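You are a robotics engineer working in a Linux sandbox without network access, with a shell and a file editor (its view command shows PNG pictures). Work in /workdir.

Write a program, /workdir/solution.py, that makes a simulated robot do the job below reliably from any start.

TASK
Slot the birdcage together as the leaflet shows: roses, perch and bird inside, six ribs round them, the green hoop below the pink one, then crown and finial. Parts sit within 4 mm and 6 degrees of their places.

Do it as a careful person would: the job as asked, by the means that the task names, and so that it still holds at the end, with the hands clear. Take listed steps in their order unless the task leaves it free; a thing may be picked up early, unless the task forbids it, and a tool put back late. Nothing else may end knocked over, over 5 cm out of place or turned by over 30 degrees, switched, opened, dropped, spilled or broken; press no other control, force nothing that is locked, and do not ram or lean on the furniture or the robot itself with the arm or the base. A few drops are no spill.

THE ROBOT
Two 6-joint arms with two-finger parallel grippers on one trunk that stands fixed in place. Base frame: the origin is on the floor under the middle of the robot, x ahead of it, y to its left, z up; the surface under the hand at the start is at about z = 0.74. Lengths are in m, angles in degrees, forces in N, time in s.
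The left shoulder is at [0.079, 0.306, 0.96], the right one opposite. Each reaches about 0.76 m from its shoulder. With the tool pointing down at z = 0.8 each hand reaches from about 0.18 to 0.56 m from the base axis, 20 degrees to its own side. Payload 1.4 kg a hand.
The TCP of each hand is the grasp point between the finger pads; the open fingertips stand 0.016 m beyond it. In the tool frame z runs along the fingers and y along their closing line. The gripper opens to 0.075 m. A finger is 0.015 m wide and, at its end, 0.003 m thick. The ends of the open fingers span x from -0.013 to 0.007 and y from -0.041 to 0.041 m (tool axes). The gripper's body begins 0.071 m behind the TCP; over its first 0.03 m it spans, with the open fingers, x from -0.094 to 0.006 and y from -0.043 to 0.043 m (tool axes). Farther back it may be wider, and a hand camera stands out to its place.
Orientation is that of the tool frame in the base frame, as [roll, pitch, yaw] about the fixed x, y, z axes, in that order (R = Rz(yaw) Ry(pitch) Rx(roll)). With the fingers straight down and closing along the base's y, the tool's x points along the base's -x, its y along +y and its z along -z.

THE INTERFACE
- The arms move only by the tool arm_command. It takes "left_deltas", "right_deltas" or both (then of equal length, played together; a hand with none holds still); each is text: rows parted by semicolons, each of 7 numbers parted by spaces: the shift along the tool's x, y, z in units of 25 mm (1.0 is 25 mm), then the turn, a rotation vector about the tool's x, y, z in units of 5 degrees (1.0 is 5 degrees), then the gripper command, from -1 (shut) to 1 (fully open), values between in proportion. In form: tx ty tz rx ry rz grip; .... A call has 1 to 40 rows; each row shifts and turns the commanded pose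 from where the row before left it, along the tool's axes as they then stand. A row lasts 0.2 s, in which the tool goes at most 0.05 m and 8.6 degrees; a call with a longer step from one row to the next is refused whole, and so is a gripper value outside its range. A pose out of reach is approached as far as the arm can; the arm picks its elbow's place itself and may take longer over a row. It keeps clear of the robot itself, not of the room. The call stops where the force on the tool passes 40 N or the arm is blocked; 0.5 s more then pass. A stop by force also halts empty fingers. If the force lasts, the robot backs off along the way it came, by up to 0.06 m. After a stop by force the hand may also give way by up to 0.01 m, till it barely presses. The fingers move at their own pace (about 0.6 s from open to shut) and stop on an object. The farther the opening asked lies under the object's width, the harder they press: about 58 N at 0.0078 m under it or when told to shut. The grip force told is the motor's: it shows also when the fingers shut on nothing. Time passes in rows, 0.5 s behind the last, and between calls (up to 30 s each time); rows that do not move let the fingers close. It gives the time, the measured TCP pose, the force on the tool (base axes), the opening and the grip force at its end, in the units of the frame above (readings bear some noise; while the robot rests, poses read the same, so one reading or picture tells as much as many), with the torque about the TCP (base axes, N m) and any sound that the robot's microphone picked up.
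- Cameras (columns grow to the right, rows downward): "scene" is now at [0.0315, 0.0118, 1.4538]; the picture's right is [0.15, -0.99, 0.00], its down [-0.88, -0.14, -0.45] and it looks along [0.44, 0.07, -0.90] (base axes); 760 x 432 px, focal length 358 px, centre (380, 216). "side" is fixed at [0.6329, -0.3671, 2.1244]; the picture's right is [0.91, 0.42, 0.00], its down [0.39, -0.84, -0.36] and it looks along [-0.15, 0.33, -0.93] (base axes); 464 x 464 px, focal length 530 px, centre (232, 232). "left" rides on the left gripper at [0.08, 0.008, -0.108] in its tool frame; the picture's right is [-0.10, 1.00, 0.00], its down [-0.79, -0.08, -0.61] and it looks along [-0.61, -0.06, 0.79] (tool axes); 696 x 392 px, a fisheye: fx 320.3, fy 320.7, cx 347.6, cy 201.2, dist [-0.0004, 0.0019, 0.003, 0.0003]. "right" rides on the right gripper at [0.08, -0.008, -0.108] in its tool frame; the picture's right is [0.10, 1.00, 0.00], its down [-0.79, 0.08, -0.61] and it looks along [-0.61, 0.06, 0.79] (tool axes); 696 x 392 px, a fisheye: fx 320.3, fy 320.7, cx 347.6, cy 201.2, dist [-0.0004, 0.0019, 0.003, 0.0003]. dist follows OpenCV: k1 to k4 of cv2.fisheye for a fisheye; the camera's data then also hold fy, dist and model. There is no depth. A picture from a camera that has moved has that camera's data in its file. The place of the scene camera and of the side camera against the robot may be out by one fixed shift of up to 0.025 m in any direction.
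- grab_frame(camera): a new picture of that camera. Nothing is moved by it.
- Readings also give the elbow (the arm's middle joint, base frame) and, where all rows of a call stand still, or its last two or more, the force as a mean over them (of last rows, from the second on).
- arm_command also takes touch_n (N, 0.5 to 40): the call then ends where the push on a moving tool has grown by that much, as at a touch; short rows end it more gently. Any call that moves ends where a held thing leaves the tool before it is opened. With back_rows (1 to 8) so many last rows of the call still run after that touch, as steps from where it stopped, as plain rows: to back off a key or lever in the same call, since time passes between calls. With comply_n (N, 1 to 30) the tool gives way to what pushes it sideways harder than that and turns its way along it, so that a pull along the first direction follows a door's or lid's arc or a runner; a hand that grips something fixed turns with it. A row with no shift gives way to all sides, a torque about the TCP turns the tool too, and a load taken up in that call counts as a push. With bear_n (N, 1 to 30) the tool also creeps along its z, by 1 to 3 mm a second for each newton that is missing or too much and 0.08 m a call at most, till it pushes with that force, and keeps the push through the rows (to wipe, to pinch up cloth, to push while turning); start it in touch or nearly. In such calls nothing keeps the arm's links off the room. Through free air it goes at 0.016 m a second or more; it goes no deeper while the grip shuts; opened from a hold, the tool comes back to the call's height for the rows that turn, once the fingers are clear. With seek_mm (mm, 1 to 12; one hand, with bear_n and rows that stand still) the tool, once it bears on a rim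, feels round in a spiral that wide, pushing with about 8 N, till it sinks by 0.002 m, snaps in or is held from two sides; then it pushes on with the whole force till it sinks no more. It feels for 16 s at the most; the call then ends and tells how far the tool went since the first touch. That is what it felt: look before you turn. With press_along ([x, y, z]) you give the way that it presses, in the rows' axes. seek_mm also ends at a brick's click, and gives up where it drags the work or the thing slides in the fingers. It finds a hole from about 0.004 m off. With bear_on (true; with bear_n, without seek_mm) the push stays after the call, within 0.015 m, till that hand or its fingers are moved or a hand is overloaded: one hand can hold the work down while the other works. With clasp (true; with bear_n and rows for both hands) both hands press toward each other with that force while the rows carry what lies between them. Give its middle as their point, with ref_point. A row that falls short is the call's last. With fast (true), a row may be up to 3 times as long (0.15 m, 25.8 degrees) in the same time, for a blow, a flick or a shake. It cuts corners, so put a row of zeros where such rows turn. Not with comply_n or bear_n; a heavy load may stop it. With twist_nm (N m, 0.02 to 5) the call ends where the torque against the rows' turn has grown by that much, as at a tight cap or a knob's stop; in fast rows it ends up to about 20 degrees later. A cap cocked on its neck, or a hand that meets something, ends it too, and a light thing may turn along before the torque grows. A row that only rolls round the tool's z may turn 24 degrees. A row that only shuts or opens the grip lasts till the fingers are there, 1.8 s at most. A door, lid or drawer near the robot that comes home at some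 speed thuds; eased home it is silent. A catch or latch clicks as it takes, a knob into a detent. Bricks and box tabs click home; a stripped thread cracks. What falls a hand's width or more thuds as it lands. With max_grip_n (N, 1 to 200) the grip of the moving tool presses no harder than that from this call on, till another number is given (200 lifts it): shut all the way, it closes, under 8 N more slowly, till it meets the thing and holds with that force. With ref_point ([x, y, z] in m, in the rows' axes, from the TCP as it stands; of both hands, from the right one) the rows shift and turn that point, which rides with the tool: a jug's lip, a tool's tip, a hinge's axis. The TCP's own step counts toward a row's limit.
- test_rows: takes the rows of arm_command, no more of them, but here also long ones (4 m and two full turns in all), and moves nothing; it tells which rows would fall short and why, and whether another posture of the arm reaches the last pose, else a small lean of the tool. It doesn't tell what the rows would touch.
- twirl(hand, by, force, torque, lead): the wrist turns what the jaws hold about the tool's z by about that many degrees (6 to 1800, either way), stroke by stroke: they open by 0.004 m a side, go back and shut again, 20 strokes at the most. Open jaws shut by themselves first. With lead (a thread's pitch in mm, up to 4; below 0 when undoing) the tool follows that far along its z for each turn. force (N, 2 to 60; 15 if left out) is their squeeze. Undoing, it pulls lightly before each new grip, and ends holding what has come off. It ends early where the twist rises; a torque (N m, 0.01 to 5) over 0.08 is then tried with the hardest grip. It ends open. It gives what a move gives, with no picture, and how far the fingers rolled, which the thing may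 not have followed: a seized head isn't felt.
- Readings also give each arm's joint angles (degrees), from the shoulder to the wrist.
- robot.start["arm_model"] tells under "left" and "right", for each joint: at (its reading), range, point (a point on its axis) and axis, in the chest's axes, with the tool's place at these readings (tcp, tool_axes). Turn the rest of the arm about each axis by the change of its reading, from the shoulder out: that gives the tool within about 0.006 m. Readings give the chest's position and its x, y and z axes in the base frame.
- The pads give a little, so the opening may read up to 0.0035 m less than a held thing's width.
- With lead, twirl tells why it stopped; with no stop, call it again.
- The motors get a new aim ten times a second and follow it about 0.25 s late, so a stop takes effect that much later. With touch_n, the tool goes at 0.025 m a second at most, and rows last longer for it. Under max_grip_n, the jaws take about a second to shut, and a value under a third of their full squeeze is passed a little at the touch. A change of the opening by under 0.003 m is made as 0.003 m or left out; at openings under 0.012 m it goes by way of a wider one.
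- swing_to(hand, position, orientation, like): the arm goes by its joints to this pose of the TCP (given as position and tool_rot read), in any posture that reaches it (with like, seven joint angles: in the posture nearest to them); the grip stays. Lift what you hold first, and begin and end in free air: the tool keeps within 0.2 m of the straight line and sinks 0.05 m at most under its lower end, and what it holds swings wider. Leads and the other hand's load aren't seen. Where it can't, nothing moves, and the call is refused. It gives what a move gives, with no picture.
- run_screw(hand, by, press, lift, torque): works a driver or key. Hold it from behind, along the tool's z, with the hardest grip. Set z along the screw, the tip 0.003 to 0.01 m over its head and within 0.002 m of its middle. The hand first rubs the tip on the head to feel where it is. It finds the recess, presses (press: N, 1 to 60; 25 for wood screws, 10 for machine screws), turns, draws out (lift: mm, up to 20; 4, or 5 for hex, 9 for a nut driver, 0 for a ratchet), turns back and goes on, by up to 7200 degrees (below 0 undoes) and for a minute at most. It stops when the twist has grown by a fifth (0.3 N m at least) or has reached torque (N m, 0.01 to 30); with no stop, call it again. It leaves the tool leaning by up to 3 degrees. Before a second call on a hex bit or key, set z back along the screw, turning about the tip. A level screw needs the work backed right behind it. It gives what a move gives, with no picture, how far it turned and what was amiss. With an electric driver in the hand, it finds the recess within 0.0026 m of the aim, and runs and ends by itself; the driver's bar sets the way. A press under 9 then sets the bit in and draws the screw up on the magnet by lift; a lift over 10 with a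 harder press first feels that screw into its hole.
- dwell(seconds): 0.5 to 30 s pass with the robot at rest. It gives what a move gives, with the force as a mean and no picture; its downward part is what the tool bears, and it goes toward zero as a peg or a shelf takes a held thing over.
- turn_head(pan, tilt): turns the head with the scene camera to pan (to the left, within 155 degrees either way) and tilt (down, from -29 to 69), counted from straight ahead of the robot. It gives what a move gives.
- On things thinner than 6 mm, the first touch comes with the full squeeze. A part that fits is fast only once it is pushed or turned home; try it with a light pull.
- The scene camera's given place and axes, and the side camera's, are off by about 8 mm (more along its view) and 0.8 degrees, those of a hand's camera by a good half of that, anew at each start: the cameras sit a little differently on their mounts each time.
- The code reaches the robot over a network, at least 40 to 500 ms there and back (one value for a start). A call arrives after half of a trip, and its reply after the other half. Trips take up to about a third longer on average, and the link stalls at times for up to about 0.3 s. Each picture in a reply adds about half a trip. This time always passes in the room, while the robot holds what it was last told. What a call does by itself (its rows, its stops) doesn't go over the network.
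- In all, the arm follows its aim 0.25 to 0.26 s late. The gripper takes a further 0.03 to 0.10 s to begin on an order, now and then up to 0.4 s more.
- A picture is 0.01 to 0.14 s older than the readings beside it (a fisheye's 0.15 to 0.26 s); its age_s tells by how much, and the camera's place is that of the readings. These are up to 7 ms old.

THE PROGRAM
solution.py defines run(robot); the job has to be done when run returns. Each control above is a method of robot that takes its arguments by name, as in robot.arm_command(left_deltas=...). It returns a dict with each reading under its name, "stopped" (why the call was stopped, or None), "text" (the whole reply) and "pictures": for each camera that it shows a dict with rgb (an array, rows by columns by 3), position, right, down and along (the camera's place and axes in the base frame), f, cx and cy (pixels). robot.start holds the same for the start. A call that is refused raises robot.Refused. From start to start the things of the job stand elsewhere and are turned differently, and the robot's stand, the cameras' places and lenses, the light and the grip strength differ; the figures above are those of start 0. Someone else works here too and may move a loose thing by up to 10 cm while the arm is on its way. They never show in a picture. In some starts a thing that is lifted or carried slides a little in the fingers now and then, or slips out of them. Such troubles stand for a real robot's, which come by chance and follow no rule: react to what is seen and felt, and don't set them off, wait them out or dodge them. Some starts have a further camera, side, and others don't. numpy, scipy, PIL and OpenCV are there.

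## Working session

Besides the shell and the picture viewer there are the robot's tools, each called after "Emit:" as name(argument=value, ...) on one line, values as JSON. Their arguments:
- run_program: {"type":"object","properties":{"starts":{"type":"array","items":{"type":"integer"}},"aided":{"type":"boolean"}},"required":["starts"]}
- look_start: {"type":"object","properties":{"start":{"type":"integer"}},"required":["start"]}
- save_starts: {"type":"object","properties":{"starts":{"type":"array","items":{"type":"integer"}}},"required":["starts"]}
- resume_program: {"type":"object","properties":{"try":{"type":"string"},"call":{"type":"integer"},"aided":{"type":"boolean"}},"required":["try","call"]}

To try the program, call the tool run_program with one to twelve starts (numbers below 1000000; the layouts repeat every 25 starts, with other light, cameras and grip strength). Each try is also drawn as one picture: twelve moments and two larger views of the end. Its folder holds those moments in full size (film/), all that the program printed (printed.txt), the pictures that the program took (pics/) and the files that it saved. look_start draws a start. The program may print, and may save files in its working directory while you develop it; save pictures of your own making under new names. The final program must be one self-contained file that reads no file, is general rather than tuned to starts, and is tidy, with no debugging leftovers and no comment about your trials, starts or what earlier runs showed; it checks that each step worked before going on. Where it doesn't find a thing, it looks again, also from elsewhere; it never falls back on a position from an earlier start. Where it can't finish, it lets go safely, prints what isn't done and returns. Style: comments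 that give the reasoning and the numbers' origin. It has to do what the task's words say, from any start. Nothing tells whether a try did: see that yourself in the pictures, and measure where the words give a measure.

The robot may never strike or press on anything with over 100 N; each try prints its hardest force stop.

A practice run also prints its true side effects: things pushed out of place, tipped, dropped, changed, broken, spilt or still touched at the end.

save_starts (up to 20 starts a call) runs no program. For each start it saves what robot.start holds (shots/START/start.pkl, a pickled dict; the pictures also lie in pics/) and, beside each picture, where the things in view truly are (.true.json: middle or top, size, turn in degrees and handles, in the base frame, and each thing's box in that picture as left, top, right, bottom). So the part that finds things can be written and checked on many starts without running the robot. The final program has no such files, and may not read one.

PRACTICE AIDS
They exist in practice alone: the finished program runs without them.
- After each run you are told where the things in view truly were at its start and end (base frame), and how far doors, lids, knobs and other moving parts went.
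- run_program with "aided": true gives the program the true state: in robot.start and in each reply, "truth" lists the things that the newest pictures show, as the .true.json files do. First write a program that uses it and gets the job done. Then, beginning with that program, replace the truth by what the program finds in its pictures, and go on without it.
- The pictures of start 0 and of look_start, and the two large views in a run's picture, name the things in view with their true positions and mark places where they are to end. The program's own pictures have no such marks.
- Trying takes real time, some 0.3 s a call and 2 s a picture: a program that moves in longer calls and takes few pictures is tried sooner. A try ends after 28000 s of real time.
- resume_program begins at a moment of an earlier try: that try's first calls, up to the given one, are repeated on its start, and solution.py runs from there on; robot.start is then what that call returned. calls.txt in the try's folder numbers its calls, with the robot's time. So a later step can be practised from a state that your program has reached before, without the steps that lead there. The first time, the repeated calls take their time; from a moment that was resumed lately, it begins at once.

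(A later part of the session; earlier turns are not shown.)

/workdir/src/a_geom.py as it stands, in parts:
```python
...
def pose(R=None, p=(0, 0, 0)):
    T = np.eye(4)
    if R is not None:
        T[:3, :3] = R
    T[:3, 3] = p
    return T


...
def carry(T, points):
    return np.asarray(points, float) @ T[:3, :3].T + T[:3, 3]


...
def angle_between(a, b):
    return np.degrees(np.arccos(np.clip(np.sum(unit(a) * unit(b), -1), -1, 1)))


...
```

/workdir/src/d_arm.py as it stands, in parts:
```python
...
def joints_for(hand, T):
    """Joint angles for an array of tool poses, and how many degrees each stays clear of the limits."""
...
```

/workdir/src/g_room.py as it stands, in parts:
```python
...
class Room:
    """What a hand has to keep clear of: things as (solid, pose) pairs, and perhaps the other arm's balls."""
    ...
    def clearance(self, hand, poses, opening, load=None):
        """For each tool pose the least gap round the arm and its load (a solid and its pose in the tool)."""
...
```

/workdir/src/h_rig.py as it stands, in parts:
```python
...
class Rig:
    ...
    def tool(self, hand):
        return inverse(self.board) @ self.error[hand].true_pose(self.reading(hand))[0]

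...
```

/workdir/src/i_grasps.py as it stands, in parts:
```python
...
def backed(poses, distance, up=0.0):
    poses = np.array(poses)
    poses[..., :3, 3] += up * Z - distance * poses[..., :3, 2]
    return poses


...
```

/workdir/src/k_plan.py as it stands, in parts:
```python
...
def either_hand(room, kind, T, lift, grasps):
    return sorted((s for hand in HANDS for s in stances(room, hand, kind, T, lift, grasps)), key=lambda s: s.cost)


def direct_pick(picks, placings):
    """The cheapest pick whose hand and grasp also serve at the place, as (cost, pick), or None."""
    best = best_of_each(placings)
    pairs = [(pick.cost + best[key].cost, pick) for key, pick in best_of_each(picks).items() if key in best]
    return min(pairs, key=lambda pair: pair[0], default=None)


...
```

```bash
cd /workdir && cat src/l_job.py
```

```text
# ----------------------------------------------------------------------------------------------
# The job
# ----------------------------------------------------------------------------------------------

class Part:
    """T is where it is (None if that isn't known); place is the number of the place that it fills, if any."""

    def __init__(self, kind):
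        self.kind, self.solid, self.T, self.place, self.views = kind, SOLIDS[kind], None, None, []


class Hold:
    """A part in a hand. P is its pose in the tool, centre the point between the pads in the tool."""

    def __init__(self, hand, part, P, grasp, width):
        self.hand, self.part, self.P, self.width = hand, part, P, width
        self.grasp_width, self.rest = grasp.width, part.T[:3, :3]

    def stance(self):
        return Stance(0.0, self.hand, Grasp(inverse(self.P), max(self.grasp_width, round(self.width)), 0.0), None, None)


# Base frame. Parked, a hand is high and to its own side; from the lookouts the cameras cover the table between them.
PARKED = {hand: pose(tool_turn(0, 10), [290, side * 380, 1010]) for hand, side in zip(HANDS, (1, -1))}
LOOKOUTS = [(260, 180, 0, -15), (260, 400, 0, -15), (330, 60, -60, 0), (420, 330, -70, 10), (400, 250, 60, 0), (250, 0, -20, -25)]


class Job:
    def __init__(self, robot):
        self.rig, self.hold = Rig(robot), None
        self.parts = [Part(kind) for kind, _ in PLACES]

    # -- What stands where ---------------------------------------------------------------------

    def things(self, *but):
        if self.hold:
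            self.hold.part.T = self.rig.tool(self.hold.hand) @ self.hold.P
        return [(FIXTURES, np.eye(4))] + [(p.solid, p.T) for p in self.parts if p.T is not None and p not in but]

    def room(self, *but, other_arm=None):
        return Room(self.rig.board, self.things(*but), other_arm)

    def look(self, camera):
        return self.rig.look(camera, self.things())

    def target(self, number):
        """A place, set by the part that bears it where that one has play in its own seat."""
        kind, T = PLACES[number]
        for part in self.parts:
            if part.place is not None and (kind, part.kind) in (("bird", "perch"), ("finial", "crown")):
                base = PLACES[part.place][1]
                return pose(T[:3, :3], carry(part.T, T[:3, 3] - base[:3, 3]))
        return T

    # -- Getting about -------------------------------------------------------------------------

    def travel(self, hand, goal, opening=None):
        rig, other = self.rig, OTHER[hand]
        for attempt in range(2):
            carried = [self.hold.part] if self.hold and self.hold.hand == hand else []
            room = self.room(*carried, other_arm=rig.balls(other))
            load = (self.hold.part.solid, self.hold.P) if carried else None
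            if room.clearance(hand, goal[None], opening or rig.opening(hand), load)[0] > (0 if attempt or self.hold else -5):
                way = find_way(room, hand, rig.tool(hand), goal, rig.opening(hand), load)
                if way is not None:
                    stopped = rig.follow(hand, way, opening=opening)
                    if stopped:
                        raise Trouble("the %s hand was stopped on its way: %s" % (hand, stopped))
                    return
            if attempt or (self.hold and self.hold.hand == other):
                break
            self.park(other, alone=True)
        raise Trouble("no clear way for the %s hand" % hand)

    def park(self, hand, alone=False):
        goal = inverse(self.rig.board) @ PARKED[hand]
        if np.abs(step_between(self.rig.tool(hand), goal)).max() < 15:
            return
        if not alone:
            return self.travel(hand, goal)
        room = self.room(other_arm=self.rig.balls(OTHER[hand]))
        way = find_way(room, hand, self.rig.tool(hand), goal, self.rig.opening(hand))
        if way is None or self.rig.follow(hand, way):
            raise Trouble("the %s hand can't get out of the way" % hand)

    def make_room(self, hand, poses):
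        """Parks the other hand if it stands near any of these poses of this one."""
        room = Room(self.rig.board, [], self.rig.balls(OTHER[hand]))
        if room.arm_gaps(*arm_balls(hand, self.rig.board, np.array(poses), WIDEST)).min() < 25:
            self.park(OTHER[hand])

    def watch(self, hand, points, but=(), holder_poses=()):
        """Brings an empty hand to where it sees these points. Returns whether it got there."""
        rig, other = self.rig, OTHER[hand]
        poses = np.array([rig.tool(other), *holder_poses])
        centres, radii = arm_balls(other, rig.board, poses, rig.opening(other) + SPARE)
        room = self.room(other_arm=(centres.reshape(-1, 3), np.tile(radii, len(poses))))
        screens = self.things(*but) + [(gripper_solid(round(rig.opening(other))), poses[min(1, len(poses) - 1)])]
        across = points.mean(0) - carry(poses[1], MOUNT[other][:3, 3]) if len(holder_poses) else None
        for goal in vantages(room, hand, rig.tool(hand), points, screens, (centres[0, radii > 20], radii[radii > 20]), across)[:3]:
            if np.abs(step_between(rig.tool(hand), goal)).max() < 12:
                return True
            way = find_way(self.room(other_arm=rig.balls(other)), hand, rig.tool(hand), goal, rig.opening(hand))
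            if way is not None:
                if rig.follow(hand, way):
                    raise Trouble("the %s hand was stopped on its way" % hand)
                return True
        return False

    # -- Finding -------------------------------------------------------------------------------

    def lost(self, kind=None):
        return [p for p in self.parts if p.T is None and kind in (None, p.kind)]

    def spot(self, views):
        """Looks for all lost parts in these views: first where they are laid out, then anywhere; big ones first."""
        views = [view for view in views if view.located]
        for kind, T in [*(("rib", T) for T in IN_RACK), *ON_RAILS.items()]:
            if self.lost(kind) and all(p.T is None or difference(kind, p.T, T)[0] > 15 for p in self.parts if p.kind == kind):
                fit = fit_solid(SOLIDS[kind], T, spread_of([1, 1, 0.3], [0.7, 0.7, 1]), views, self.things(), tries=300)
                if fit.count > 40 and fit.support > PRESENT:
                    self.lost(kind)[0].T = fit.T
        for kind in ("green hoop", "pink hoop", "crown", "bird", "rose", "perch", "rib", "finial"):
            lost = self.lost(kind)
            for part, sighting in zip(lost, sightings(views, kind, self.things(), len(lost)) if lost else ()):
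                part.T, part.views = sighting.T, views[:2]

    def search(self, kind=None):
        """Looks from one place after another till all parts, or one of this kind, are found."""
        def lookouts():
            for hand in HANDS:
                self.park(hand)
            yield [self.look(camera) for camera in (*HANDS, "scene")]
            for x, y, towards, tilt in LOOKOUTS:
                views = []
                for hand, side in zip(HANDS, (1, -1)):
                    with contextlib.suppress(Trouble):
                        goal = pose(tool_turn(side * towards, tilt), [x, side * y, 990])
                        self.travel(hand, inverse(self.rig.board) @ goal, WIDEST)
                        views.append(self.look(hand))
                yield views

        missing = len(self.lost(kind))
        for views in lookouts() if missing else ():
            self.spot(views)
            if len(self.lost(kind)) < (missing if kind else 1):
                return

    def sight(self, part, view):
        """Finds the part anew in a close picture, near where it was thought to be. Returns whether it is there."""
        kind, known = part.kind, self.things(part)
        middle = carry(part.T, part.solid.middle)
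        fit = fit_solid(part.solid, part.T, about_middle(part.solid, part.T, [2, 2, 0.7], 2), [view], known)
        if part.solid.radius > 50 and fit.support > PRESENT or fit.support > 0.8:
            part.T = fit.T
            return True
        if not view.shows(view.pixels(middle)):
            return False
        found = max((sight_at([view, *earlier], kind, view.pixels(middle), known, [part.T]) for earlier in (part.views, [])),
                    key=lambda s: s.score)
        if found.score > CONVINCING - 0.05:
            part.T = found.T
        return found.score > CONVINCING - 0.05

    # -- Holding -------------------------------------------------------------------------------

    def check_grip(self):
        if self.rig.opening(self.hold.hand) < min(0.5 * self.hold.width, self.hold.width - 2):
            raise Trouble("the %s has left the fingers" % self.hold.part.kind)

    def measure(self, *watchers):
        """Finds the held part's pose in the hand, from the hand's own camera and those of any watchers."""
        hold = self.hold
        self.check_grip()
        views = [self.look(hand) for hand in (hold.hand, *watchers)]
        views = [view for view in views if view is views[0] or (view.located and views[0].located)]
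        tool, solid, known = self.rig.tool(hold.hand), hold.part.solid, self.things(hold.part)
        for view in views:
            view.screens = views[-1].screens

        def fit(pivot, mm, degrees):
            T = tool @ nudged(hold.P, np.r_[0, 0, 0, 0, pivot, 0], Z * 7)
            spread = spread_at(spread_of(mm, degrees, tool[:3, :3]), T[:3, 3] - carry(tool, Z * 7))
            return fit_solid(solid, T, spread, views, known)

        # Between flat pads a part can slide along them and pivot about their closing line, but hardly do more.
        loose = 0.5 if solid.radius > 50 else 1.0
        best = fit(0, [1.2, 0.7, 1.2], np.array([2, 3, 2]) * loose)
        if best.support < 0.7:
            others = [fit(pivot, [4, 1, 4], np.array([5, 9, 5]) * loose) for pivot in (0, -20 * loose, 20 * loose)]
            if max(f.support for f in [best, *others]) < PRESENT:
                others += [fit(pivot, [5, 1, 5], [6, 9, 6]) for pivot in (-90, -65, -40, -20, 20, 40, 65, 90)]
            other = max(others, key=lambda f: f.support)
            best = other if other.support > best.support + 0.07 else best
        if best.support > 0.3:
            hold.P = inverse(tool) @ best.T
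        hold.part.T = tool @ hold.P
        return best

    def close_on(self, part, stance):
        """From the stand-off, goes in along the fingers and shuts them. Returns the new hold."""
        rig, hand, tool = self.rig, stance.hand, stance.tool
        rig.settle(hand, backed(tool, STAND_OFF), 2.0)
        if rig.move(hand, tool, pace=5, touch_n=TOUCH) and np.linalg.norm(step_between(rig.tool(hand), tool)[:3]) > 3:
            rig.move(hand, backed(rig.tool(hand), 25))
            raise Trouble("the %s hand met something on its way in to the %s" % (hand, part.kind))
        self.look(hand)
        rig.settle(hand, tool, 1.5, tries=2)
        rig.set_jaws(hand, 0)
        width = rig.opening(hand)
        if width < 1.5 or width > stance.grasp.width + 6:
            rig.set_jaws(hand, stance.opening)
            rig.move(hand, backed(rig.tool(hand), STAND_OFF))
            raise Trouble("the fingers shut to %.0f mm on the %s" % (width, part.kind))
        # Shutting draws the part and the hand together along the closing line.
        P = inverse(rig.tool(hand)) @ part.T
        off = (P @ inverse(inverse(tool) @ part.T))[1, 3]
        return Hold(hand, part, shifted(P, -Y * off), stance.grasp, width)

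    def pick(self, part, stance):
        """Returns without the part if it turns out to lie otherwise than was planned for."""
        rig, hand, planned = self.rig, stance.hand, part.T
        self.make_room(hand, [stance.tool, backed(stance.tool, STAND_OFF)])
        self.travel(hand, backed(stance.tool, STAND_OFF), stance.opening)
        view = self.look(hand)
        if not self.sight(part, view):
            part.T = None
            self.spot([view])
            raise Trouble("the %s is no longer where it was" % part.kind)
        part.T, part.views = levelled(part.kind, part.T), [view]
        apart, turned = difference(part.kind, planned, part.T)
        if apart > 7 or turned > 12:
            return
        # The hand follows the part's shift and its turn about the vertical; a fitted lean is too unsure to follow.
        twin = min(twins(part.kind), key=lambda t: np.linalg.norm(step_between(planned, part.T @ t)[3:]))
        part.T, pads = part.T @ twin, carry(stance.tool, Z * 7)
        step = np.r_[carry(part.T @ inverse(planned), pads) - pads, 0, 0, step_between(planned, part.T)[5]]
        tool = nudged(stance.tool, step, pads)
        room = self.room(part)
        tool = next((T for T in (shifted(tool, Z * up) for up in range(4)) if room.clearance(hand, T[None], stance.opening)[0] > 2), None)
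        if tool is None:
            return
        self.hold, part.place, part.views = self.close_on(part, stance._replace(tool=tool)), None, []
        if rig.shift(hand, Z * max(PICK_LIFT, FREE[part.kind] if self.in_cage(part) else 0), pace=8):
            raise Trouble("the %s could not be lifted" % part.kind)
        self.measure()

    @staticmethod
    def in_cage(part):
        return np.hypot(*part.T[:2, 3]) < SLOT_RADIUS + 10 and part.T[2, 2] > 0.9

    def let_go(self, opening):
        hand, self.hold.part.T = self.hold.hand, self.rig.tool(self.hold.hand) @ self.hold.P
        self.rig.set_jaws(hand, opening)
        self.hold = None
        if self.rig.shift(hand, -STAND_OFF * self.rig.tool(hand)[:3, 2], pace=10):
            raise Trouble("the %s hand was stopped as it backed off" % hand)

    def hand_over(self, meeting):
        rig, hold, taker = self.rig, self.hold, meeting.taker
        part, grasp_pose = hold.part, inverse(meeting.giver_tool @ hold.P) @ taker.tool
        self.make_room(hold.hand, [meeting.giver_tool])
        self.travel(hold.hand, meeting.giver_tool)
        self.travel(taker.hand, backed(taker.tool, STAND_OFF), taker.opening)
        planned = hold.P
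        self.measure(taker.hand)
        if np.linalg.norm(carry(hold.P @ grasp_pose, Z * 7) - carry(planned @ grasp_pose, Z * 7)) > 6:
            return
        new_hold = self.close_on(part, taker._replace(tool=part.T @ grasp_pose))
        new_hold.rest = hold.rest
        rig.set_jaws(hold.hand, min(hold.width + SPARE, WIDEST))
        self.hold = new_hold
        if rig.shift(hold.hand, -STAND_OFF * rig.tool(hold.hand)[:3, 2], pace=10):
            raise Trouble("the %s hand was stopped as it backed off" % hold.hand)
        self.measure(hold.hand)
        self.park(hold.hand)

    def set_down(self, stance):
        hand, part = stance.hand, self.hold.part
        self.make_room(hand, [stance.tool, backed(stance.tool, STAND_OFF)])
        self.travel(hand, shifted(stance.tool, Z * 15))
        self.measure()
        self.rig.shift(hand, -Z * (carry(part.T, part.solid.all_corners)[:, 2].min() + 0.5), pace=3, touch_n=TOUCH, pressing=True)
        self.let_go(stance.opening)
        view = self.look(hand)
        if not self.sight(part, view):
            part.T = None
            self.spot([view])
        part.views = [view]

    # -- Putting in ----------------------------------------------------------------------------

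    def insert(self, number, stance):
        """Lowers the held part into its place, measuring before and after each push, and lets go once it is home."""
        rig, hold, hand = self.rig, self.hold, stance.hand
        part, kind, place = hold.part, hold.part.kind, self.target(number)
        entry, pegged = ENTRY[kind], kind in PEG_DEPTH or kind == "rib"
        tip = -Z * entry * pegged
        poses = [shifted(stance.tool, Z * (entry + 2)), stance.tool, backed(stance.tool, STAND_OFF), shifted(stance.tool, Z * FREE[kind])]
        self.make_room(hand, poses)
        self.travel(hand, poses[-1])
        near_tip = part.solid.skin(5.0)[part.solid.skin(5.0)[:, 2] < 12]
        watched = self.watch(OTHER[hand], carry(shifted(place, Z * (entry + 2)), near_tip), [part], poses)
        watchers = [OTHER[hand]] * watched

        def tool_for(height, aside=np.zeros(3)):
            R = swing((rig.tool(hand) @ hold.P)[:3, 2], Z) @ rig.tool(hand)[:3, :3]
            if kind not in ROUND:
                R = min(((place @ twin @ inverse(hold.P))[:3, :3] for twin in twins(kind)), key=lambda Q: -np.sum(Q * R))
            return pose(R, place[:3, 3] + Z * height + aside - R @ hold.P[:3, 3])

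        pushes = corrections = 0
        for _ in range(16):
            self.measure(*watchers)
            height, off = part.T[2, 3] - place[2, 3], (carry(part.T, tip) - place[:3, 3]) * [1, 1, 0]
            lean = difference(kind, place, part.T)[1]
            if height < 1.3 and np.linalg.norm(off) < 3:
                break
            if pushes >= 5 or lean > 15:
                rig.shift(hand, Z * max(FREE[kind] - height, 1), pace=5)
                raise Trouble("the %s doesn't go into its place" % kind)
            aside = heading(140.0 * pushes) * 1.2 * (pushes >= 2)
            if height < entry - 3 and np.linalg.norm(off) < 3:
                # It is in, but not home.
                pushes += 1
                rig.move(hand, tool_for(-2.5), pace=2, touch_n=2 * TOUCH, pressing=True)
            elif entry + 0.5 < height < entry + 4.5 and lean < 4 and np.linalg.norm(off - aside) < 0.7 + 0.25 * corrections:
                pushes, corrections = pushes + 1, 0
                rig.shift(hand, -Z * (height + 2), pace=2, touch_n=TOUCH, pressing=True)
            else:
                corrections += 1
                if height < entry + 0.5:
                    rig.shift(hand, Z * (entry + 3 - height), pace=4)
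                goal = tool_for(entry + 2.5, aside)
                if joints_for(hand, rig.board @ goal)[1] < 0:
                    raise Trouble("the %s has turned too far in the fingers" % kind)
                if rig.move(hand, goal, pace=5 if height < entry + 20 else 10, touch_n=TOUCH) is None:
                    rig.settle(hand, goal, 0.6, carry(hold.P, tip), 2)
        else:
            raise Trouble("the %s doesn't come to stand over its place" % kind)
        self.let_go(stance.opening)
        self.verify(part, number, [self.look(camera) for camera in (hand, *watchers)])

    def verify(self, part, number, views):
        place, known = self.target(number), self.things(part)
        fit = fit_solid(part.solid, part.T, spread_of(2, 2), [view for view in views if view.located], known)
        apart, turned = difference(part.kind, place, fit.T)
        if fit.support < 0.3:
            part.T = None
            raise Trouble("the %s is not to be seen in its place" % part.kind)
        part.T = fit.T
        if apart > 3.5 or turned > 5:
            raise Trouble("the %s sits %.0f mm and %.0f degrees off its place" % (part.kind, apart, turned))
        part.place = number

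    # -- Deciding what to do next --------------------------------------------------------------

    def placings(self, number, *but):
        kind = PLACES[number][0]
        return either_hand(self.room(*but), kind, self.target(number), FREE[kind], GRASPS[kind])

    def fetch(self, number):
        kind = PLACES[number][0]
        if not any(p.kind == kind and p.place is None and p.T is not None for p in self.parts):
            self.search(kind)
        loose = [p for p in self.parts if p.kind == kind and p.place is None and p.T is not None]
        if not loose:
            raise Trouble("no %s is to be found" % kind)
        placings, plans, makeshifts = self.placings(number, *filter(self.in_cage, loose)), [], []
        # A part that isn't in the rack may be in the way of the others, so those come first; then the rack from its near end.
        loose.sort(key=lambda p: (bool(in_box(p.T[:3, 3], RACK)), np.hypot(*p.T[:2, 3])))
        for part in loose[:3 if kind == "rose" else 1]:
            part.T, room = levelled(kind, part.T), self.room(part)
            picks = either_hand(room, kind, part.T, PICK_LIFT, GRASPS[kind])
            makeshifts += [(part, room, picks)] if picks else []
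            direct = direct_pick(picks, placings)
            plans += [(*direct, part)] if direct else []
        for part, room, picks in makeshifts[:1] if min((plan[0] for plan in plans), default=99) > 9 else ():
            meeting = find_meeting(room, kind, picks, placings) if kind not in ("rose", "finial") else None
            relay = find_relay(room, kind, picks, placings, [part.T[:3, :3]]) if kind in ROUND or not meeting else None
            plans += [(way.cost + 2, way.hold, part) for way in (meeting, relay) if way] + [(99, picks[0], part)]
        if not plans:
            raise Trouble("neither hand can get at the %s" % kind)
        _, stance, part = min(plans, key=lambda plan: plan[0])
        self.pick(part, stance)

    def pass_on(self, number):
        hold, kind = self.hold, self.hold.part.kind
        room, held = self.room(hold.part), hold.stance()
        direct = stances(room, hold.hand, kind, self.target(number), FREE[kind], [held.grasp], 0.4)
        if direct:
            return self.insert(number, direct[0])
        placings = self.placings(number, hold.part)
        rests = [hold.rest] if kind in ROUND else [turn(rest) for rest in RESTS[kind]]
        relay = find_relay(room, kind, [held], placings, rests, 0.4) if kind in ROUND else None
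        meeting = None if relay else find_meeting(room, kind, [held], placings)
        if meeting:
            return self.hand_over(meeting)
        if relay:
            return self.set_down(relay.stance)
        raise Trouble("there is no way on with the %s" % kind)

    def regain(self):
        """After trouble: finds out whether the part is still in the hand."""
        if self.hold:
            try:
                self.check_grip()
            except Trouble:
                hand, self.hold.part.T, self.hold = self.hold.hand, None, None
                self.rig.set_jaws(hand, 20)

    def fill(self, number):
        """Works at one place till it is filled. Returns whether it is."""
        for _ in range(12):
            try:
                self.pass_on(number) if self.hold else self.fetch(number)
            except Trouble as trouble:
                print("Trying again, as", trouble)
                self.regain()
            if any(part.place == number for part in self.parts):
                return True
        return False

    def begin(self):
        self.spot(self.rig.first_views)
        self.search()


TOUCH = 10              # N; the force that the motors tell wanders by about 4
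PRESENT = 0.45          # the support of an outline that is there is 0.5 to 0.9, of one that isn't under 0.3
```

View /workdir/start0/pics/000_scene.png

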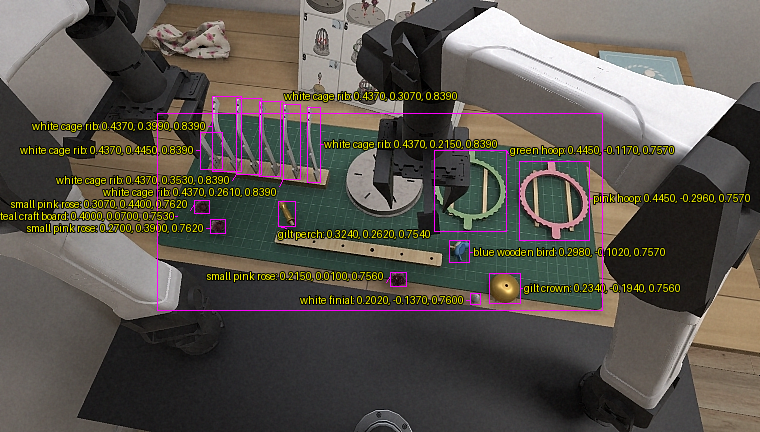

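```bash
cd /workdir && cat > tools/t28.py <<'EOF'
exec(open('/workdir/tools/env.py').read())
def th(T): z=T[:3,2]; return '%d/%d/r%d'%(round(angle_between(z,-Z)),round(np.degrees(np.arctan2(z[1],z[0]))),round(T[2,0]*10))
def gs(s): return '%s w%d @%s %s c%.1f'%(s.hand[0],s.grasp.width,carry(s.grasp.G,Z*7).round().astype(int).tolist(),th(s.tool) if s.tool is not None else '',s.cost)
for bx,by in ((435,70),(535,70),(435,-130),(535,-130),(485,-30)):
    board=pose(p=[bx,by,746]); print('BOARD',bx,by)
    for n,(kind,T) in enumerate(PLACES):
        if n<3: continue
        things=[(FIXTURES,np.eye(4))]+[(SOLIDS[k],P) for k,P in PLACES[:n]]
        ribs=sum(k=='rib' for k,_ in PLACES[:n+1])
        things+=[(SOLIDS['rib'],P) for P in IN_RACK[ribs:]]+[(SOLIDS[k],P) for k,P in ON_RAILS.items() if k not in [k for k,_ in PLACES[:n+1]]]
        room=Room(board,things); t0=time.time()
        pl=either_hand(room,kind,T,FREE[kind],GRASPS[kind])
        line='  %-6s %4d  L%3d R%3d  '%(kind[:6],np.degrees(np.arctan2(T[1,3],T[0,3])),sum(s.hand=='left' for s in pl),sum(s.hand=='right' for s in pl))
        line+=' | '.join(gs(next(s for s in pl if s.hand==h)) for h in HANDS if any(s.hand==h for s in pl))
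        src=IN_RACK[ribs-1] if kind=='rib' else ON_RAILS.get(kind)
        if src is not None:
            pk=either_hand(room,kind,src,PICK_LIFT,GRASPS[kind]); d=direct_pick(pk,pl)
            line+='  || picks L%d R%d direct %s'%(sum(s.hand=='left' for s in pk),sum(s.hand=='right' for s in pk),'%.1f '%d[0]+gs(d[1]) if d else None)
        print(line)
EOF
export OMP_NUM_THREADS=1 OPENBLAS_NUM_THREADS=1; python tools/t28.py
```

```text
BOARD 435 70
  perch     0  L278 R179  l w16 @[-1, 0, 45] 60/-60/r-9 c1.1 | r w16 @[-1, 0, 45] 60/60/r-9 c1.1
  bird      0  L  7 R 19  l w22 @[-3, 0, 14] 15/-70/r-3 c1.2 | r w22 @[0, 0, 14] 45/110/r-7 c1.2
  rib      29  L  3 R  0  l w4 @[-8, 0, 121] 30/30/r-5 c1.7  || picks L21 R11 direct None
  rib     -29  L  3 R  5  l w4 @[-8, 0, 115] 15/-30/r-3 c2.2 | r w14 @[1, -1, 73] 75/60/r-10 c1.9  || picks L20 R3 direct None
  rib     -90  L  7 R 33  l w14 @[1, -1, 73] 75/0/r-10 c1.9 | r w4 @[-1, 0, 70] 60/90/r-9 c1.0  || picks L22 R0 direct None
  rib      90  L 66 R  4  l w4 @[-3, 0, 95] 45/-90/r-7 c1.1 | r w14 @[1, 1, 73] 75/0/r-10 c2.2  || picks L30 R0 direct 2.2 l w4 @[-3, 0, 95] 45/0/r-7 c1.1
  rib     150  L 29 R  9  l w4 @[-3, 0, 95] 45/-30/r-7 c1.1 | r w14 @[1, 1, 73] 75/60/r-10 c2.1  || picks L34 R0 direct 2.2 l w4 @[-3, 0, 95] 45/0/r-7 c1.1
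  rib    -150  L 62 R 24  l w4 @[-3, 0, 95] 45/30/r-7 c1.1 | r w4 @[-1, 0, 70] 60/30/r-9 c0.9  || picks L43 R0 direct 2.1 l w4 @[-3, 0, 95] 45/0/r-7 c1.0
  green     0  L  0 R  0    || picks L7 R20 direct None
  pink h    0  L  9 R  6  l w14 @[-89, 0, 3] 45/0/r-7 c1.1 | r w14 @[-89, 0, 3] 45/0/r-7 c1.1  || picks L0 R18 direct 4.0 r w14 @[-90, 0, 7] 30/0/r-5 c2.3
  crown     0  L186 R131  l w55 @[-3, 0, 8] 50/-90/r-8 c1.4 | r w55 @[-3, 0, 8] 50/30/r-8 c1.4
  finial    0  L161 R120  l w16 @[0, 0, 13] 80/0/r-10 c1.5 | r w16 @[0, 0, 13] 80/45/r-10 c1.4
BOARD 535 70
  perch     0  L127 R 65  l w16 @[-1, 0, 45] 60/-60/r-9 c1.1 | r w16 @[-1, 0, 45] 60/60/r-9 c1.1
  bird      0  L  9 R  5  l w22 @[-3, 0, 14] 30/-70/r-5 c1.3 | r w3 @[-21, -2, 16] 84/6/r-4 c2.2
  rib      29  L  0 R  0    || picks L25 R3 direct None
  rib     -29  L  0 R  5  r w14 @[1, -1, 73] 75/60/r-10 c1.8  || picks L25 R0 direct None
  rib     -90  L  4 R 26  l w14 @[1, -1, 73] 75/0/r-10 c1.8 | r w4 @[-1, 0, 70] 60/90/r-9 c1.0  || picks L29 R0 direct None
  rib      90  L 60 R  4  l w4 @[-1, 0, 70] 60/-90/r-9 c1.2 | r w14 @[1, 1, 73] 75/0/r-10 c2.0  || picks L33 R0 direct 2.2 l w4 @[-1, 0, 70] 60/0/r-9 c1.0
  rib     150  L 31 R  7  l w4 @[-1, 0, 70] 60/-30/r-9 c1.0 | r w14 @[1, 1, 73] 75/60/r-10 c1.8  || picks L39 R0 direct 2.0 l w4 @[-1, 0, 70] 60/0/r-9 c1.0
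  rib    -150  L 55 R 23  l w4 @[-1, 0, 70] 60/30/r-9 c1.0 | r w4 @[-1, 0, 70] 60/30/r-9 c0.9  || picks L40 R0 direct 2.0 l w4 @[-1, 0, 70] 60/0/r-9 c0.9
  green     0  L  5 R  5  l w14 @[-95, 0, 3] 60/0/r-9 c1.1 | r w14 @[-95, 0, 3] 60/0/r-9 c1.1  || picks L6 R17 direct 3.4 l w14 @[-96, 0, 6] 45/0/r-7 c2.0
  pink h    0  L 13 R  9  l w14 @[-89, 0, 3] 60/0/r-9 c1.1 | r w14 @[-89, 0, 3] 60/0/r-9 c1.1  || picks L0 R16 direct 3.5 r w14 @[-90, 0, 6] 45/0/r-7 c2.2
  crown     0  L125 R 80  l w55 @[-3, 0, 8] 50/-30/r-8 c1.4 | r w55 @[-3, 0, 8] 50/30/r-8 c1.4
  finial    0  L116 R 76  l w16 @[0, 0, 13] 80/-30/r-10 c1.4 | r w16 @[0, 0, 13] 90/75/r-10 c1.4
BOARD 435 -130
  perch     0  L 73 R329  l w16 @[-1, 0, 45] 60/-60/r-9 c1.1 | r w16 @[-2, 0, 46] 20/0/r-3 c1.1
  bird      0  L 10 R 24  l w22 @[-3, 0, 14] 30/-70/r-5 c1.6 | r w22 @[-3, 0, 16] 15/110/r3 c1.4
  rib      29  L  0 R  7  r w4 @[-8, 0, 121] 30/30/r-5 c1.6  || picks L25 R25 direct None
  rib     -29  L  0 R  9  r w4 @[-8, 0, 115] 15/-30/r-3 c2.0  || picks L25 R26 direct None
  rib     -90  L  4 R 66  l w14 @[1, -1, 73] 75/0/r-10 c2.2 | r w4 @[-3, 0, 50] 45/90/r7 c1.0  || picks L26 R28 direct 2.4 r w4 @[-3, 0, 95] 45/0/r-7 c1.1
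  rib      90  L 29 R  9  l w4 @[-1, 0, 70] 60/-90/r-9 c1.0 | r w4 @[-8, 0, 115] 15/90/r-3 c2.1  || picks L27 R26 direct 2.2 l w4 @[-3, 0, 95] 45/0/r-7 c1.1
  rib     150  L 23 R 67  l w4 @[1, 0, 45] 60/-30/r-9 c1.0 | r w4 @[-3, 0, 95] 45/-30/r-7 c1.1  || picks L25 R19 direct 2.2 l w4 @[-3, 0, 95] 45/0/r-7 c1.1
  rib    -150  L  0 R 18  r w4 @[-3, 0, 95] 45/30/r-7 c1.2  || picks L40 R8 direct None
  green     0  L  0 R  0    || picks L0 R21 direct None
  pink h    0  L  3 R  9  l w14 @[-89, 0, 3] 45/0/r-7 c1.2 | r w14 @[-89, 0, 4] 30/0/r-5 c1.2  || picks L0 R18 direct 3.3 r w14 @[-90, 0, 7] 30/0/r-5 c1.9
  crown     0  L 94 R192  l w55 @[-3, 0, 8] 50/-90/r-8 c1.4 | r w55 @[-3, 0, 8] 50/30/r-8 c1.4
  finial    0  L 91 R174  l w16 @[0, 0, 13] 80/-30/r-10 c1.4 | r w16 @[-1, 0, 13] 70/60/r-9 c1.5
BOARD 535 -130
  perch     0  L 38 R231  l w16 @[-1, 0, 45] 60/-60/r-9 c1.1 | r w16 @[-1, 0, 45] 60/60/r-9 c1.1
  bird      0  L 11 R  2  l w3 @[-24, -5, 18] 78/-8/r-4 c2.4 | r w3 @[-24, -5, 18] 78/-8/r-4 c2.6
  rib      29  L  0 R  1  r w4 @[-8, 0, 121] 30/30/r-5 c2.0  || picks L25 R24 direct None
  rib     -29  L  0 R  6  r w14 @[1, -1, 73] 75/60/r-10 c2.0  || picks L23 R22 direct None
  rib     -90  L  2 R 49  l w14 @[1, -1, 73] 75/0/r-10 c2.8 | r w4 @[-2, 0, 48] 30/90/r5 c1.3  || picks L25 R22 direct 2.8 r w4 @[1, 0, 45] 60/0/r-9 c1.1
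  rib      90  L 20 R  4  l w4 @[1, 0, 45] 60/-90/r-9 c1.1 | r w14 @[1, 1, 73] 75/0/r-10 c2.0  || picks L26 R19 direct 2.1 l w4 @[-1, 0, 70] 60/0/r-9 c1.0
  rib     150  L 23 R 34  l w4 @[1, 0, 45] 60/-30/r-9 c1.0 | r w4 @[1, 0, 45] 60/-30/r-9 c1.0  || picks L26 R9 direct 2.0 l w4 @[-1, 0, 70] 60/0/r-9 c1.0
  rib    -150  L  0 R 24  r w4 @[-1, 0, 70] 60/30/r-9 c1.0  || picks L39 R0 direct None
  green     0  L  2 R  5  l w14 @[-95, 0, 3] 60/0/r-9 c1.1 | r w14 @[-95, 0, 3] 45/0/r-7 c1.2  || picks L0 R20 direct 3.6 r w14 @[-96, 0, 6] 45/0/r-7 c2.2
  pink h    0  L  6 R 13  l w14 @[-89, 0, 3] 60/0/r-9 c1.1 | r w14 @[-89, 0, 3] 45/0/r-7 c1.1  || picks L0 R16 direct 3.3 r w14 @[-90, 0, 7] 30/0/r-5 c1.9
  crown     0  L 73 R148  l w55 @[-3, 0, 7] 60/-30/r-9 c1.5 | r w55 @[-3, 0, 8] 50/30/r-8 c1.4
  finial    0  L 68 R127  l w16 @[0, 0, 13] 90/-75/r-10 c1.4 | r w16 @[0, 0, 13] 80/45/r-10 c1.4
BOARD 485 -30
  perch     0  L115 R230  l w16 @[-1, 0, 45] 60/-60/r-9 c1.1 | r w16 @[-1, 0, 45] 60/60/r-9 c1.1
  bird      0  L 11 R 17  l w22 @[-3, 0, 14] 30/-70/r-5 c1.3 | r w22 @[-3, 0, 16] 30/110/r5 c2.0
  rib      29  L  0 R  1  r w4 @[-8, 0, 121] 30/30/r-5 c2.0  || picks L25 R22 direct None
  rib     -29  L  0 R  5  r w14 @[1, -1, 73] 75/60/r-10 c1.8  || picks L25 R17 direct None
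  rib     -90  L  4 R 66  l w14 @[1, -1, 73] 75/0/r-10 c1.9 | r w4 @[-3, 0, 95] 45/90/r-7 c1.1  || picks L27 R12 direct 3.5 r w4 @[-2, 0, 71] 75/0/r-10 c1.3
  rib      90  L 28 R  5  l w4 @[-1, 0, 70] 60/-90/r-9 c1.1 | r w14 @[1, 1, 73] 75/0/r-10 c1.9  || picks L29 R0 direct 2.2 l w4 @[-3, 0, 95] 45/0/r-7 c1.1
  rib     150  L 25 R 70  l w4 @[1, 0, 45] 60/-30/r-9 c1.0 | r w4 @[1, 0, 45] 60/-30/r-9 c1.1  || picks L31 R0 direct 2.2 l w4 @[-3, 0, 95] 45/0/r-7 c1.1
  rib    -150  L 36 R 24  l w4 @[-3, 0, 50] 45/30/r7 c1.4 | r w4 @[-1, 0, 70] 60/30/r-9 c1.0  || picks L40 R0 direct 2.9 l w4 @[1, 0, 45] 60/0/r-9 c1.4
  green     0  L  5 R  5  l w14 @[-95, 0, 3] 45/0/r-7 c1.2 | r w14 @[-95, 0, 3] 45/0/r-7 c1.2  || picks L0 R23 direct 3.9 r w14 @[-96, 0, 6] 45/0/r-7 c2.6
  pink h    0  L 11 R 13  l w14 @[-89, 0, 3] 60/0/r-9 c1.1 | r w14 @[-89, 0, 3] 60/0/r-9 c1.1  || picks L0 R21 direct 3.3 r w14 @[-90, 0, 7] 30/0/r-5 c1.9
  crown     0  L125 R138  l w55 @[-3, 0, 8] 50/-90/r-8 c1.4 | r w55 @[-3, 0, 8] 50/30/r-8 c1.4
  finial    0  L113 R128  l w16 @[0, 0, 13] 80/-30/r-10 c1.4 | r w16 @[0, 0, 13] 80/45/r-10 c1.4
```

```bash
cd /workdir && cat > tools/t29.py <<'EOF'
exec(open('/workdir/tools/env.py').read())
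def why(room,hand,tool,grasp,lift):
    reach=[joints_for(hand,room.board@T)[1] for T in (tool,backed(tool,STAND_OFF),backed(tool,0,lift))]
    o=min(grasp.width+10,WIDEST)
    gaps=[room.clearance(hand,backed(tool[None],b,u),j)[0] for b,u,j in ((0,0,o),(15,0,o),(35,0,o),(0,lift/2,grasp.width),(0,lift,grasp.width))]
    return 'reach %s gaps %s'%(np.round(reach),np.round(gaps))
def th(T): z=T[:3,2]; return '%d/%d/r%d'%(round(angle_between(z,-Z)),round(np.degrees(np.arctan2(z[1],z[0]))),round(T[2,0]*10))
board=pose(p=[485,-30,746]); n=5
things=[(FIXTURES,np.eye(4))]+[(SOLIDS[k],P) for k,P in PLACES[:n]]+[(SOLIDS['rib'],P) for P in IN_RACK[1:]]
room=Room(board,things)
for g in GRASPS['rib']:
    if g.width==4 and g.G[0,2]>0 and g.G[2,2]<0.3:
        T=PLACES[n][1]@g.G
        print(carry(g.G,Z*7).round(),th(T),why(room,'right',T,g,28))
print()
board=pose(p=[435,70,746]); n=11
things=[(FIXTURES,np.eye(4))]+[(SOLIDS[k],P) for k,P in PLACES[:n]]
room=Room(board,things)
for g in GRASPS['green hoop']:
    T=PLACES[n][1]@g.G
    if T[2,2]<0.1 and T[2,0]<0.3: print(carry(g.G,Z*7).round(),th(T),why(room,'right',T,g,145))
EOF
export OMP_NUM_THREADS=1 OPENBLAS_NUM_THREADS=1; python tools/t29.py
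```

```text
[ 9.  0. 19.] 90/30/r-10 reach [-0. -8.  3.] gaps [-60. -60. -60. -46. -32.]
[ 3.  0. 21.] 90/30/r-10 reach [-1. -9.  2.] gaps [-58. -58. -58. -44. -30.]
[ 8.  0. 18.] 75/30/r-10 reach [26. 21. 30.] gaps [-28. -24. -19. -19. -19.]
[ 3.  0. 21.] 75/30/r-10 reach [25. 21. 30.] gaps [-25. -21. -16. -16. -22.]
[10.  0. 20.] 105/30/r-10 reach [-21. -29. -19.] gaps [-86. -90. -95. -72. -58.]
[ 3.  0. 20.] 105/30/r-10 reach [-22. -30. -20.] gaps [-86. -90. -95. -72. -58.]
[ 9.  0. 25.] 90/30/r10 reach [-62. -62. -62.] gaps [-44. -44. -44. -33. -23.]
[ 3.  0. 23.] 90/30/r10 reach [-62. -62. -62.] gaps [-46. -46. -46. -35. -24.]
[ 8.  0. 26.] 105/30/r10 reach [-61. -61. -61.] gaps [ -97. -101. -106.  -83.  -69.]
[ 3.  0. 23.] 105/30/r10 reach [-61. -61. -61.] gaps [-100. -104. -109.  -86.  -72.]
[10.  0. 24.] 75/30/r10 reach [-61. -61. -61.] gaps [-28. -24. -19. -14. -15.]
[ 3.  0. 24.] 75/30/r10 reach [-61. -61. -61.] gaps [-28. -24. -19. -14. -15.]
[ 6.  0. 47.] 90/30/r-10 reach [ 2. -5.  6.] gaps [-32. -32. -32. -20. -15.]
[ 1.  0. 49.] 90/30/r-10 reach [ 1. -6.  5.] gaps [-30. -30. -30. -21. -16.]
[ 7.  0. 48.] 105/30/r-10 reach [-20. -28. -17.] gaps [-58. -62. -67. -44. -30.]
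[ 1.  0. 48.] 105/30/r-10 reach [-21. -29. -19.] gaps [-58. -62. -67. -44. -30.]
[ 6.  0. 53.] 90/30/r10 reach [-62. -62. -62.] gaps [-23. -23. -22. -17. -13.]
[ 1.  0. 51.] 90/30/r10 reach [-62. -62. -62.] gaps [-24. -24. -21. -13. -13.]
[ 6.  0. 54.] 105/30/r10 reach [-61. -61. -61.] gaps [-69. -73. -78. -55. -41.]
[ 0.  0. 51.] 105/30/r10 reach [-61. -61. -61.] gaps [-72. -76. -81. -58. -44.]
[ 7.  0. 52.] 75/30/r10 reach [-61. -61. -61.] gaps [-15. -12.  -7. -13. -11.]
[ 1.  0. 52.] 75/30/r10 reach [-61. -61. -61.] gaps [-16. -12.  -7. -13. -11.]
[-1.  0. 74.] 90/30/r-10 reach [ 5. -2.  9.] gaps [-13. -15.  -9. -16.  -2.]
[ 6.  0. 73.] 105/30/r-10 reach [-18. -26. -15.] gaps [-33. -37. -42. -19. -15.]
[-1.  0. 73.] 105/30/r-10 reach [-19. -27. -16.] gaps [-33. -37. -42. -19. -14.]
[ 5.  0. 78.] 90/30/r10 reach [-62. -62. -62.] gaps [-15. -13. -14. -11. -10.]
[-1.  0. 76.] 90/30/r10 reach [-62. -62. -62.] gaps [-15. -15. -15. -10. -11.]
[ 4.  0. 79.] 105/30/r10 reach [-61. -61. -61.] gaps [-44. -48. -53. -31. -24.]
[-1.  0. 76.] 105/30/r10 reach [-61. -61. -61.] gaps [-47. -51. -56. -36. -30.]
[ 6.  0. 75.] 45/30/r7 reach [-60. -60. -60.] gaps [-8. -5.  5. -9.  1.]
[ 1.  0. 77.] 45/30/r7 reach [-60. -60. -60.] gaps [-8. -6.  9. -3.  6.]
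[ 6.  0. 76.] 60/30/r9 reach [-60. -60. -60.] gaps [-10.  -8.  -5. -10.  -8.]
[ 0.  0. 77.] 60/30/r9 reach [-60. -60. -60.] gaps [-9. -6. -3. -8. -8.]
[ 6.  0. 77.] 75/30/r10 reach [-61. -61. -61.] gaps [-12.  -8.  -6. -10. -11.]
[-1.  0. 77.] 75/30/r10 reach [-61. -61. -61.] gaps [-10.  -9.  -5. -11. -10.]
[-6.  0. 96.] 0/30/r0 reach [-15. -15. -15.] gaps [30. 30. 30. 30. 30.]
[ -4.   0. 102.] 0/30/r0 reach [-15. -15. -15.] gaps [30. 30. 30. 30. 30.]
[ 2.  0. 98.] 105/30/r-10 reach [-16. -24. -12.] gaps [-13. -17. -21. -20. -20.]
[-4.  0. 98.] 105/30/r-10 reach [-17. -25. -14.] gaps [-13. -17. -21. -19. -20.]
[  1.   0. 103.] 90/30/r10 reach [-62. -62. -62.] gaps [-12.  -9. -10. -10. -10.]
[ -4.   0. 101.] 90/30/r10 reach [-62. -62. -62.] gaps [-14.  -8. -10. -10. -11.]
[  1.   0. 104.] 105/30/r10 reach [-61. -61. -61.] gaps [-29. -35. -40. -16. -15.]
[ -5.   0. 101.] 105/30/r10 reach [-61. -61. -61.] gaps [-33. -38. -41. -20. -11.]
[  3.   0. 101.] 60/30/r9 reach [-60. -60. -60.] gaps [-8. -1. 15. -5.  7.]
[ -3.   0. 102.] 60/30/r9 reach [-60. -60. -60.] gaps [-7.  2. 18. -1. 11.]
[  2.   0. 102.] 75/30/r10 reach [-61. -61. -61.] gaps [-11.  -8.  -1. -11.  -8.]
[ -4.   0. 102.] 75/30/r10 reach [-61. -61. -61.] gaps [-8. -6.  3. -8. -8.]
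[ -8.   0. 121.] 30/30/r-5 reach [29. 41. 22.] gaps [30. 30. 30. 30. 30.]
[ -8.   0. 115.] 15/30/r-3 reach [-15. -15. -15.] gaps [30. 30. 30. 30. 30.]
[ -7.   0. 122.] 15/30/r-3 reach [-15. -15. -15.] gaps [30. 30. 30. 30. 30.]
[ -9.   0. 116.] 0/30/r0 reach [-15. -15. -15.] gaps [30. 30. 30. 30. 30.]
[ -7.   0. 122.] 0/30/r0 reach [-15. -15. -15.] gaps [30. 30. 30. 30. 30.]
[ -1.   0. 118.] 105/30/r-10 reach [-14. -22. -10.] gaps [-18. -17. -21. -18.  -7.]
[ -7.   0. 118.] 105/30/r-10 reach [-15. -23. -11.] gaps [-14. -17. -21. -15.  -4.]
[ -2.   0. 123.] 90/30/r10 reach [-62. -62. -62.] gaps [ -9.  -8.  -2. -11. -10.]
[ -7.   0. 121.] 90/30/r10 reach [-62. -62. -62.] gaps [ -9.  -7.   2. -11. -10.]
[ -2.   0. 124.] 105/30/r10 reach [-61. -61. -61.] gaps [-11. -15. -20. -14. -15.]
[ -8.   0. 121.] 105/30/r10 reach [-61. -61. -61.] gaps [-14. -18. -23.  -9. -10.]
[ -1.   0. 122.] 75/30/r10 reach [-61. -61. -61.] gaps [-6. -2. 16. -4. -0.]
[ -7.   0. 122.] 75/30/r10 reach [-61. -61. -61.] gaps [-8.  4. 20. -2.  5.]

[-94.   0.   2.] 90/0/r-10 reach [-1. -3. 14.] gaps [-42. -40. -40.  24.  28.]
[-97.   0.   2.] 90/0/r-10 reach [-1. -3. 14.] gaps [-41. -39. -39.  21.  26.]
[-95.   0.   2.] 75/0/r-10 reach [22. 18. 22.] gaps [ -3.  -9. -22.   6.  30.]
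[-97.   0.   4.] 75/0/r-10 reach [21. 18. 21.] gaps [ -1. -11. -22.   3.  30.]
[-95.   0.   3.] 60/0/r-9 reach [35. 33. 35.] gaps [ -2. -15. -22.   5.  30.]
[-97.   0.   5.] 60/0/r-9 reach [35. 33. 35.] gaps [ -4. -17. -22.   5.  30.]
[-95.   0.   3.] 45/0/r-7 reach [49. 48. 41.] gaps [ -1. -11. -13.  30.  30.]
[-96.   0.   6.] 45/0/r-7 reach [49. 48. 41.] gaps [ -2. -13. -10.  30.  30.]
[-95.   0.   4.] 30/0/r-5 reach [55. 49. 25.] gaps [-7.  6. 25. 30. 30.]
[-96.   0.   7.] 30/0/r-5 reach [54. 49. 24.] gaps [-5.  8. 27. 30. 30.]
[-94.   0.   5.] 15/0/r-3 reach [39. 34.  7.] gaps [-11. -10.  -3.  18.  30.]
[-94.   0.   8.] 15/0/r-3 reach [39. 33.  6.] gaps [-11. -10.  -1.  20.  30.]
[-94.   0.   5.] 0/0/r0 reach [ 21.  14. -16.] gaps [ -9. -10. -14.  -2.  30.]
[-93.   0.   8.] 0/0/r0 reach [ 21.  14. -16.] gaps [ -8. -13. -15.  -0.  30.]
[-92.   0.   8.] 15/180/r3 reach [-15. -15. -23.] gaps [-27. -26. -22. -10.  30.]
[-90.   0.   3.] 45/180/r-7 reach [-30. -33. -44.] gaps [-30. -31. -21.  -4.  30.]
[-89.   0.   6.] 45/180/r-7 reach [-31. -34. -45.] gaps [-31. -28. -19.  -3.  30.]
[-90.   0.   4.] 30/180/r-5 reach [-18. -23. -34.] gaps [-8. -9. -9. -0. 30.]
[-89.   0.   7.] 30/180/r-5 reach [-18. -23. -35.] gaps [ -9.  -8. -10.   3.  30.]
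[-91.   0.   5.] 15/180/r-3 reach [-11. -12. -26.] gaps [-10. -18. -11.  17.  30.]
[-91.   0.   8.] 15/180/r-3 reach [-11. -12. -26.] gaps [-13. -18. -10.  20.  30.]
[-91.   0.   5.] 0/180/r0 reach [-5. -5. -5.] gaps [-22. -15.   5.  30.  30.]
[-92.   0.   8.] 0/180/r0 reach [-5. -5. -5.] gaps [-21. -12.   8.  30.  30.]
[-92.   0.   5.] 15/0/r3 reach [-1.  0. -1.] gaps [ 4. 17. 30. 30. 30.]
[-93.   0.   8.] 15/0/r3 reach [-1.  1. -1.] gaps [ 7. 20. 30. 30. 30.]
[-95.   0.  12.] 45/0/r-7 reach [49. 48. 40.] gaps [ -1. -11.  -5.  30.  30.]
[-95.   0.  12.] 30/0/r-5 reach [53. 48. 23.] gaps [-3. 11. 29. 30. 30.]
[-94.   0.  11.] 15/0/r-3 reach [38. 32.  5.] gaps [-10.  -9.   2.  23.  30.]
[-94.   0.  10.] 0/0/r0 reach [ 20.  13. -16.] gaps [ -9. -15. -14.   2.  30.]
[-93.   0.  11.] 15/180/r3 reach [-15. -15. -23.] gaps [-26. -25. -19. -10.  30.]
[-90.   0.  12.] 45/180/r-7 reach [-31. -34. -45.] gaps [-28. -23. -14.  -3.  30.]
[-90.   0.  12.] 30/180/r-5 reach [-18. -24. -35.] gaps [-7. -6. -8.  6. 30.]
[-91.   0.  11.] 15/180/r-3 reach [-11. -12. -26.] gaps [-16. -18.  -8.  24.  30.]
[-91.   0.  10.] 0/180/r0 reach [-5. -5. -5.] gaps [-21. -10.  10.  30.  30.]
[-92.   0.  11.] 15/0/r3 reach [-1.  0. -1.] gaps [ 9. 21. 30. 30. 30.]
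```

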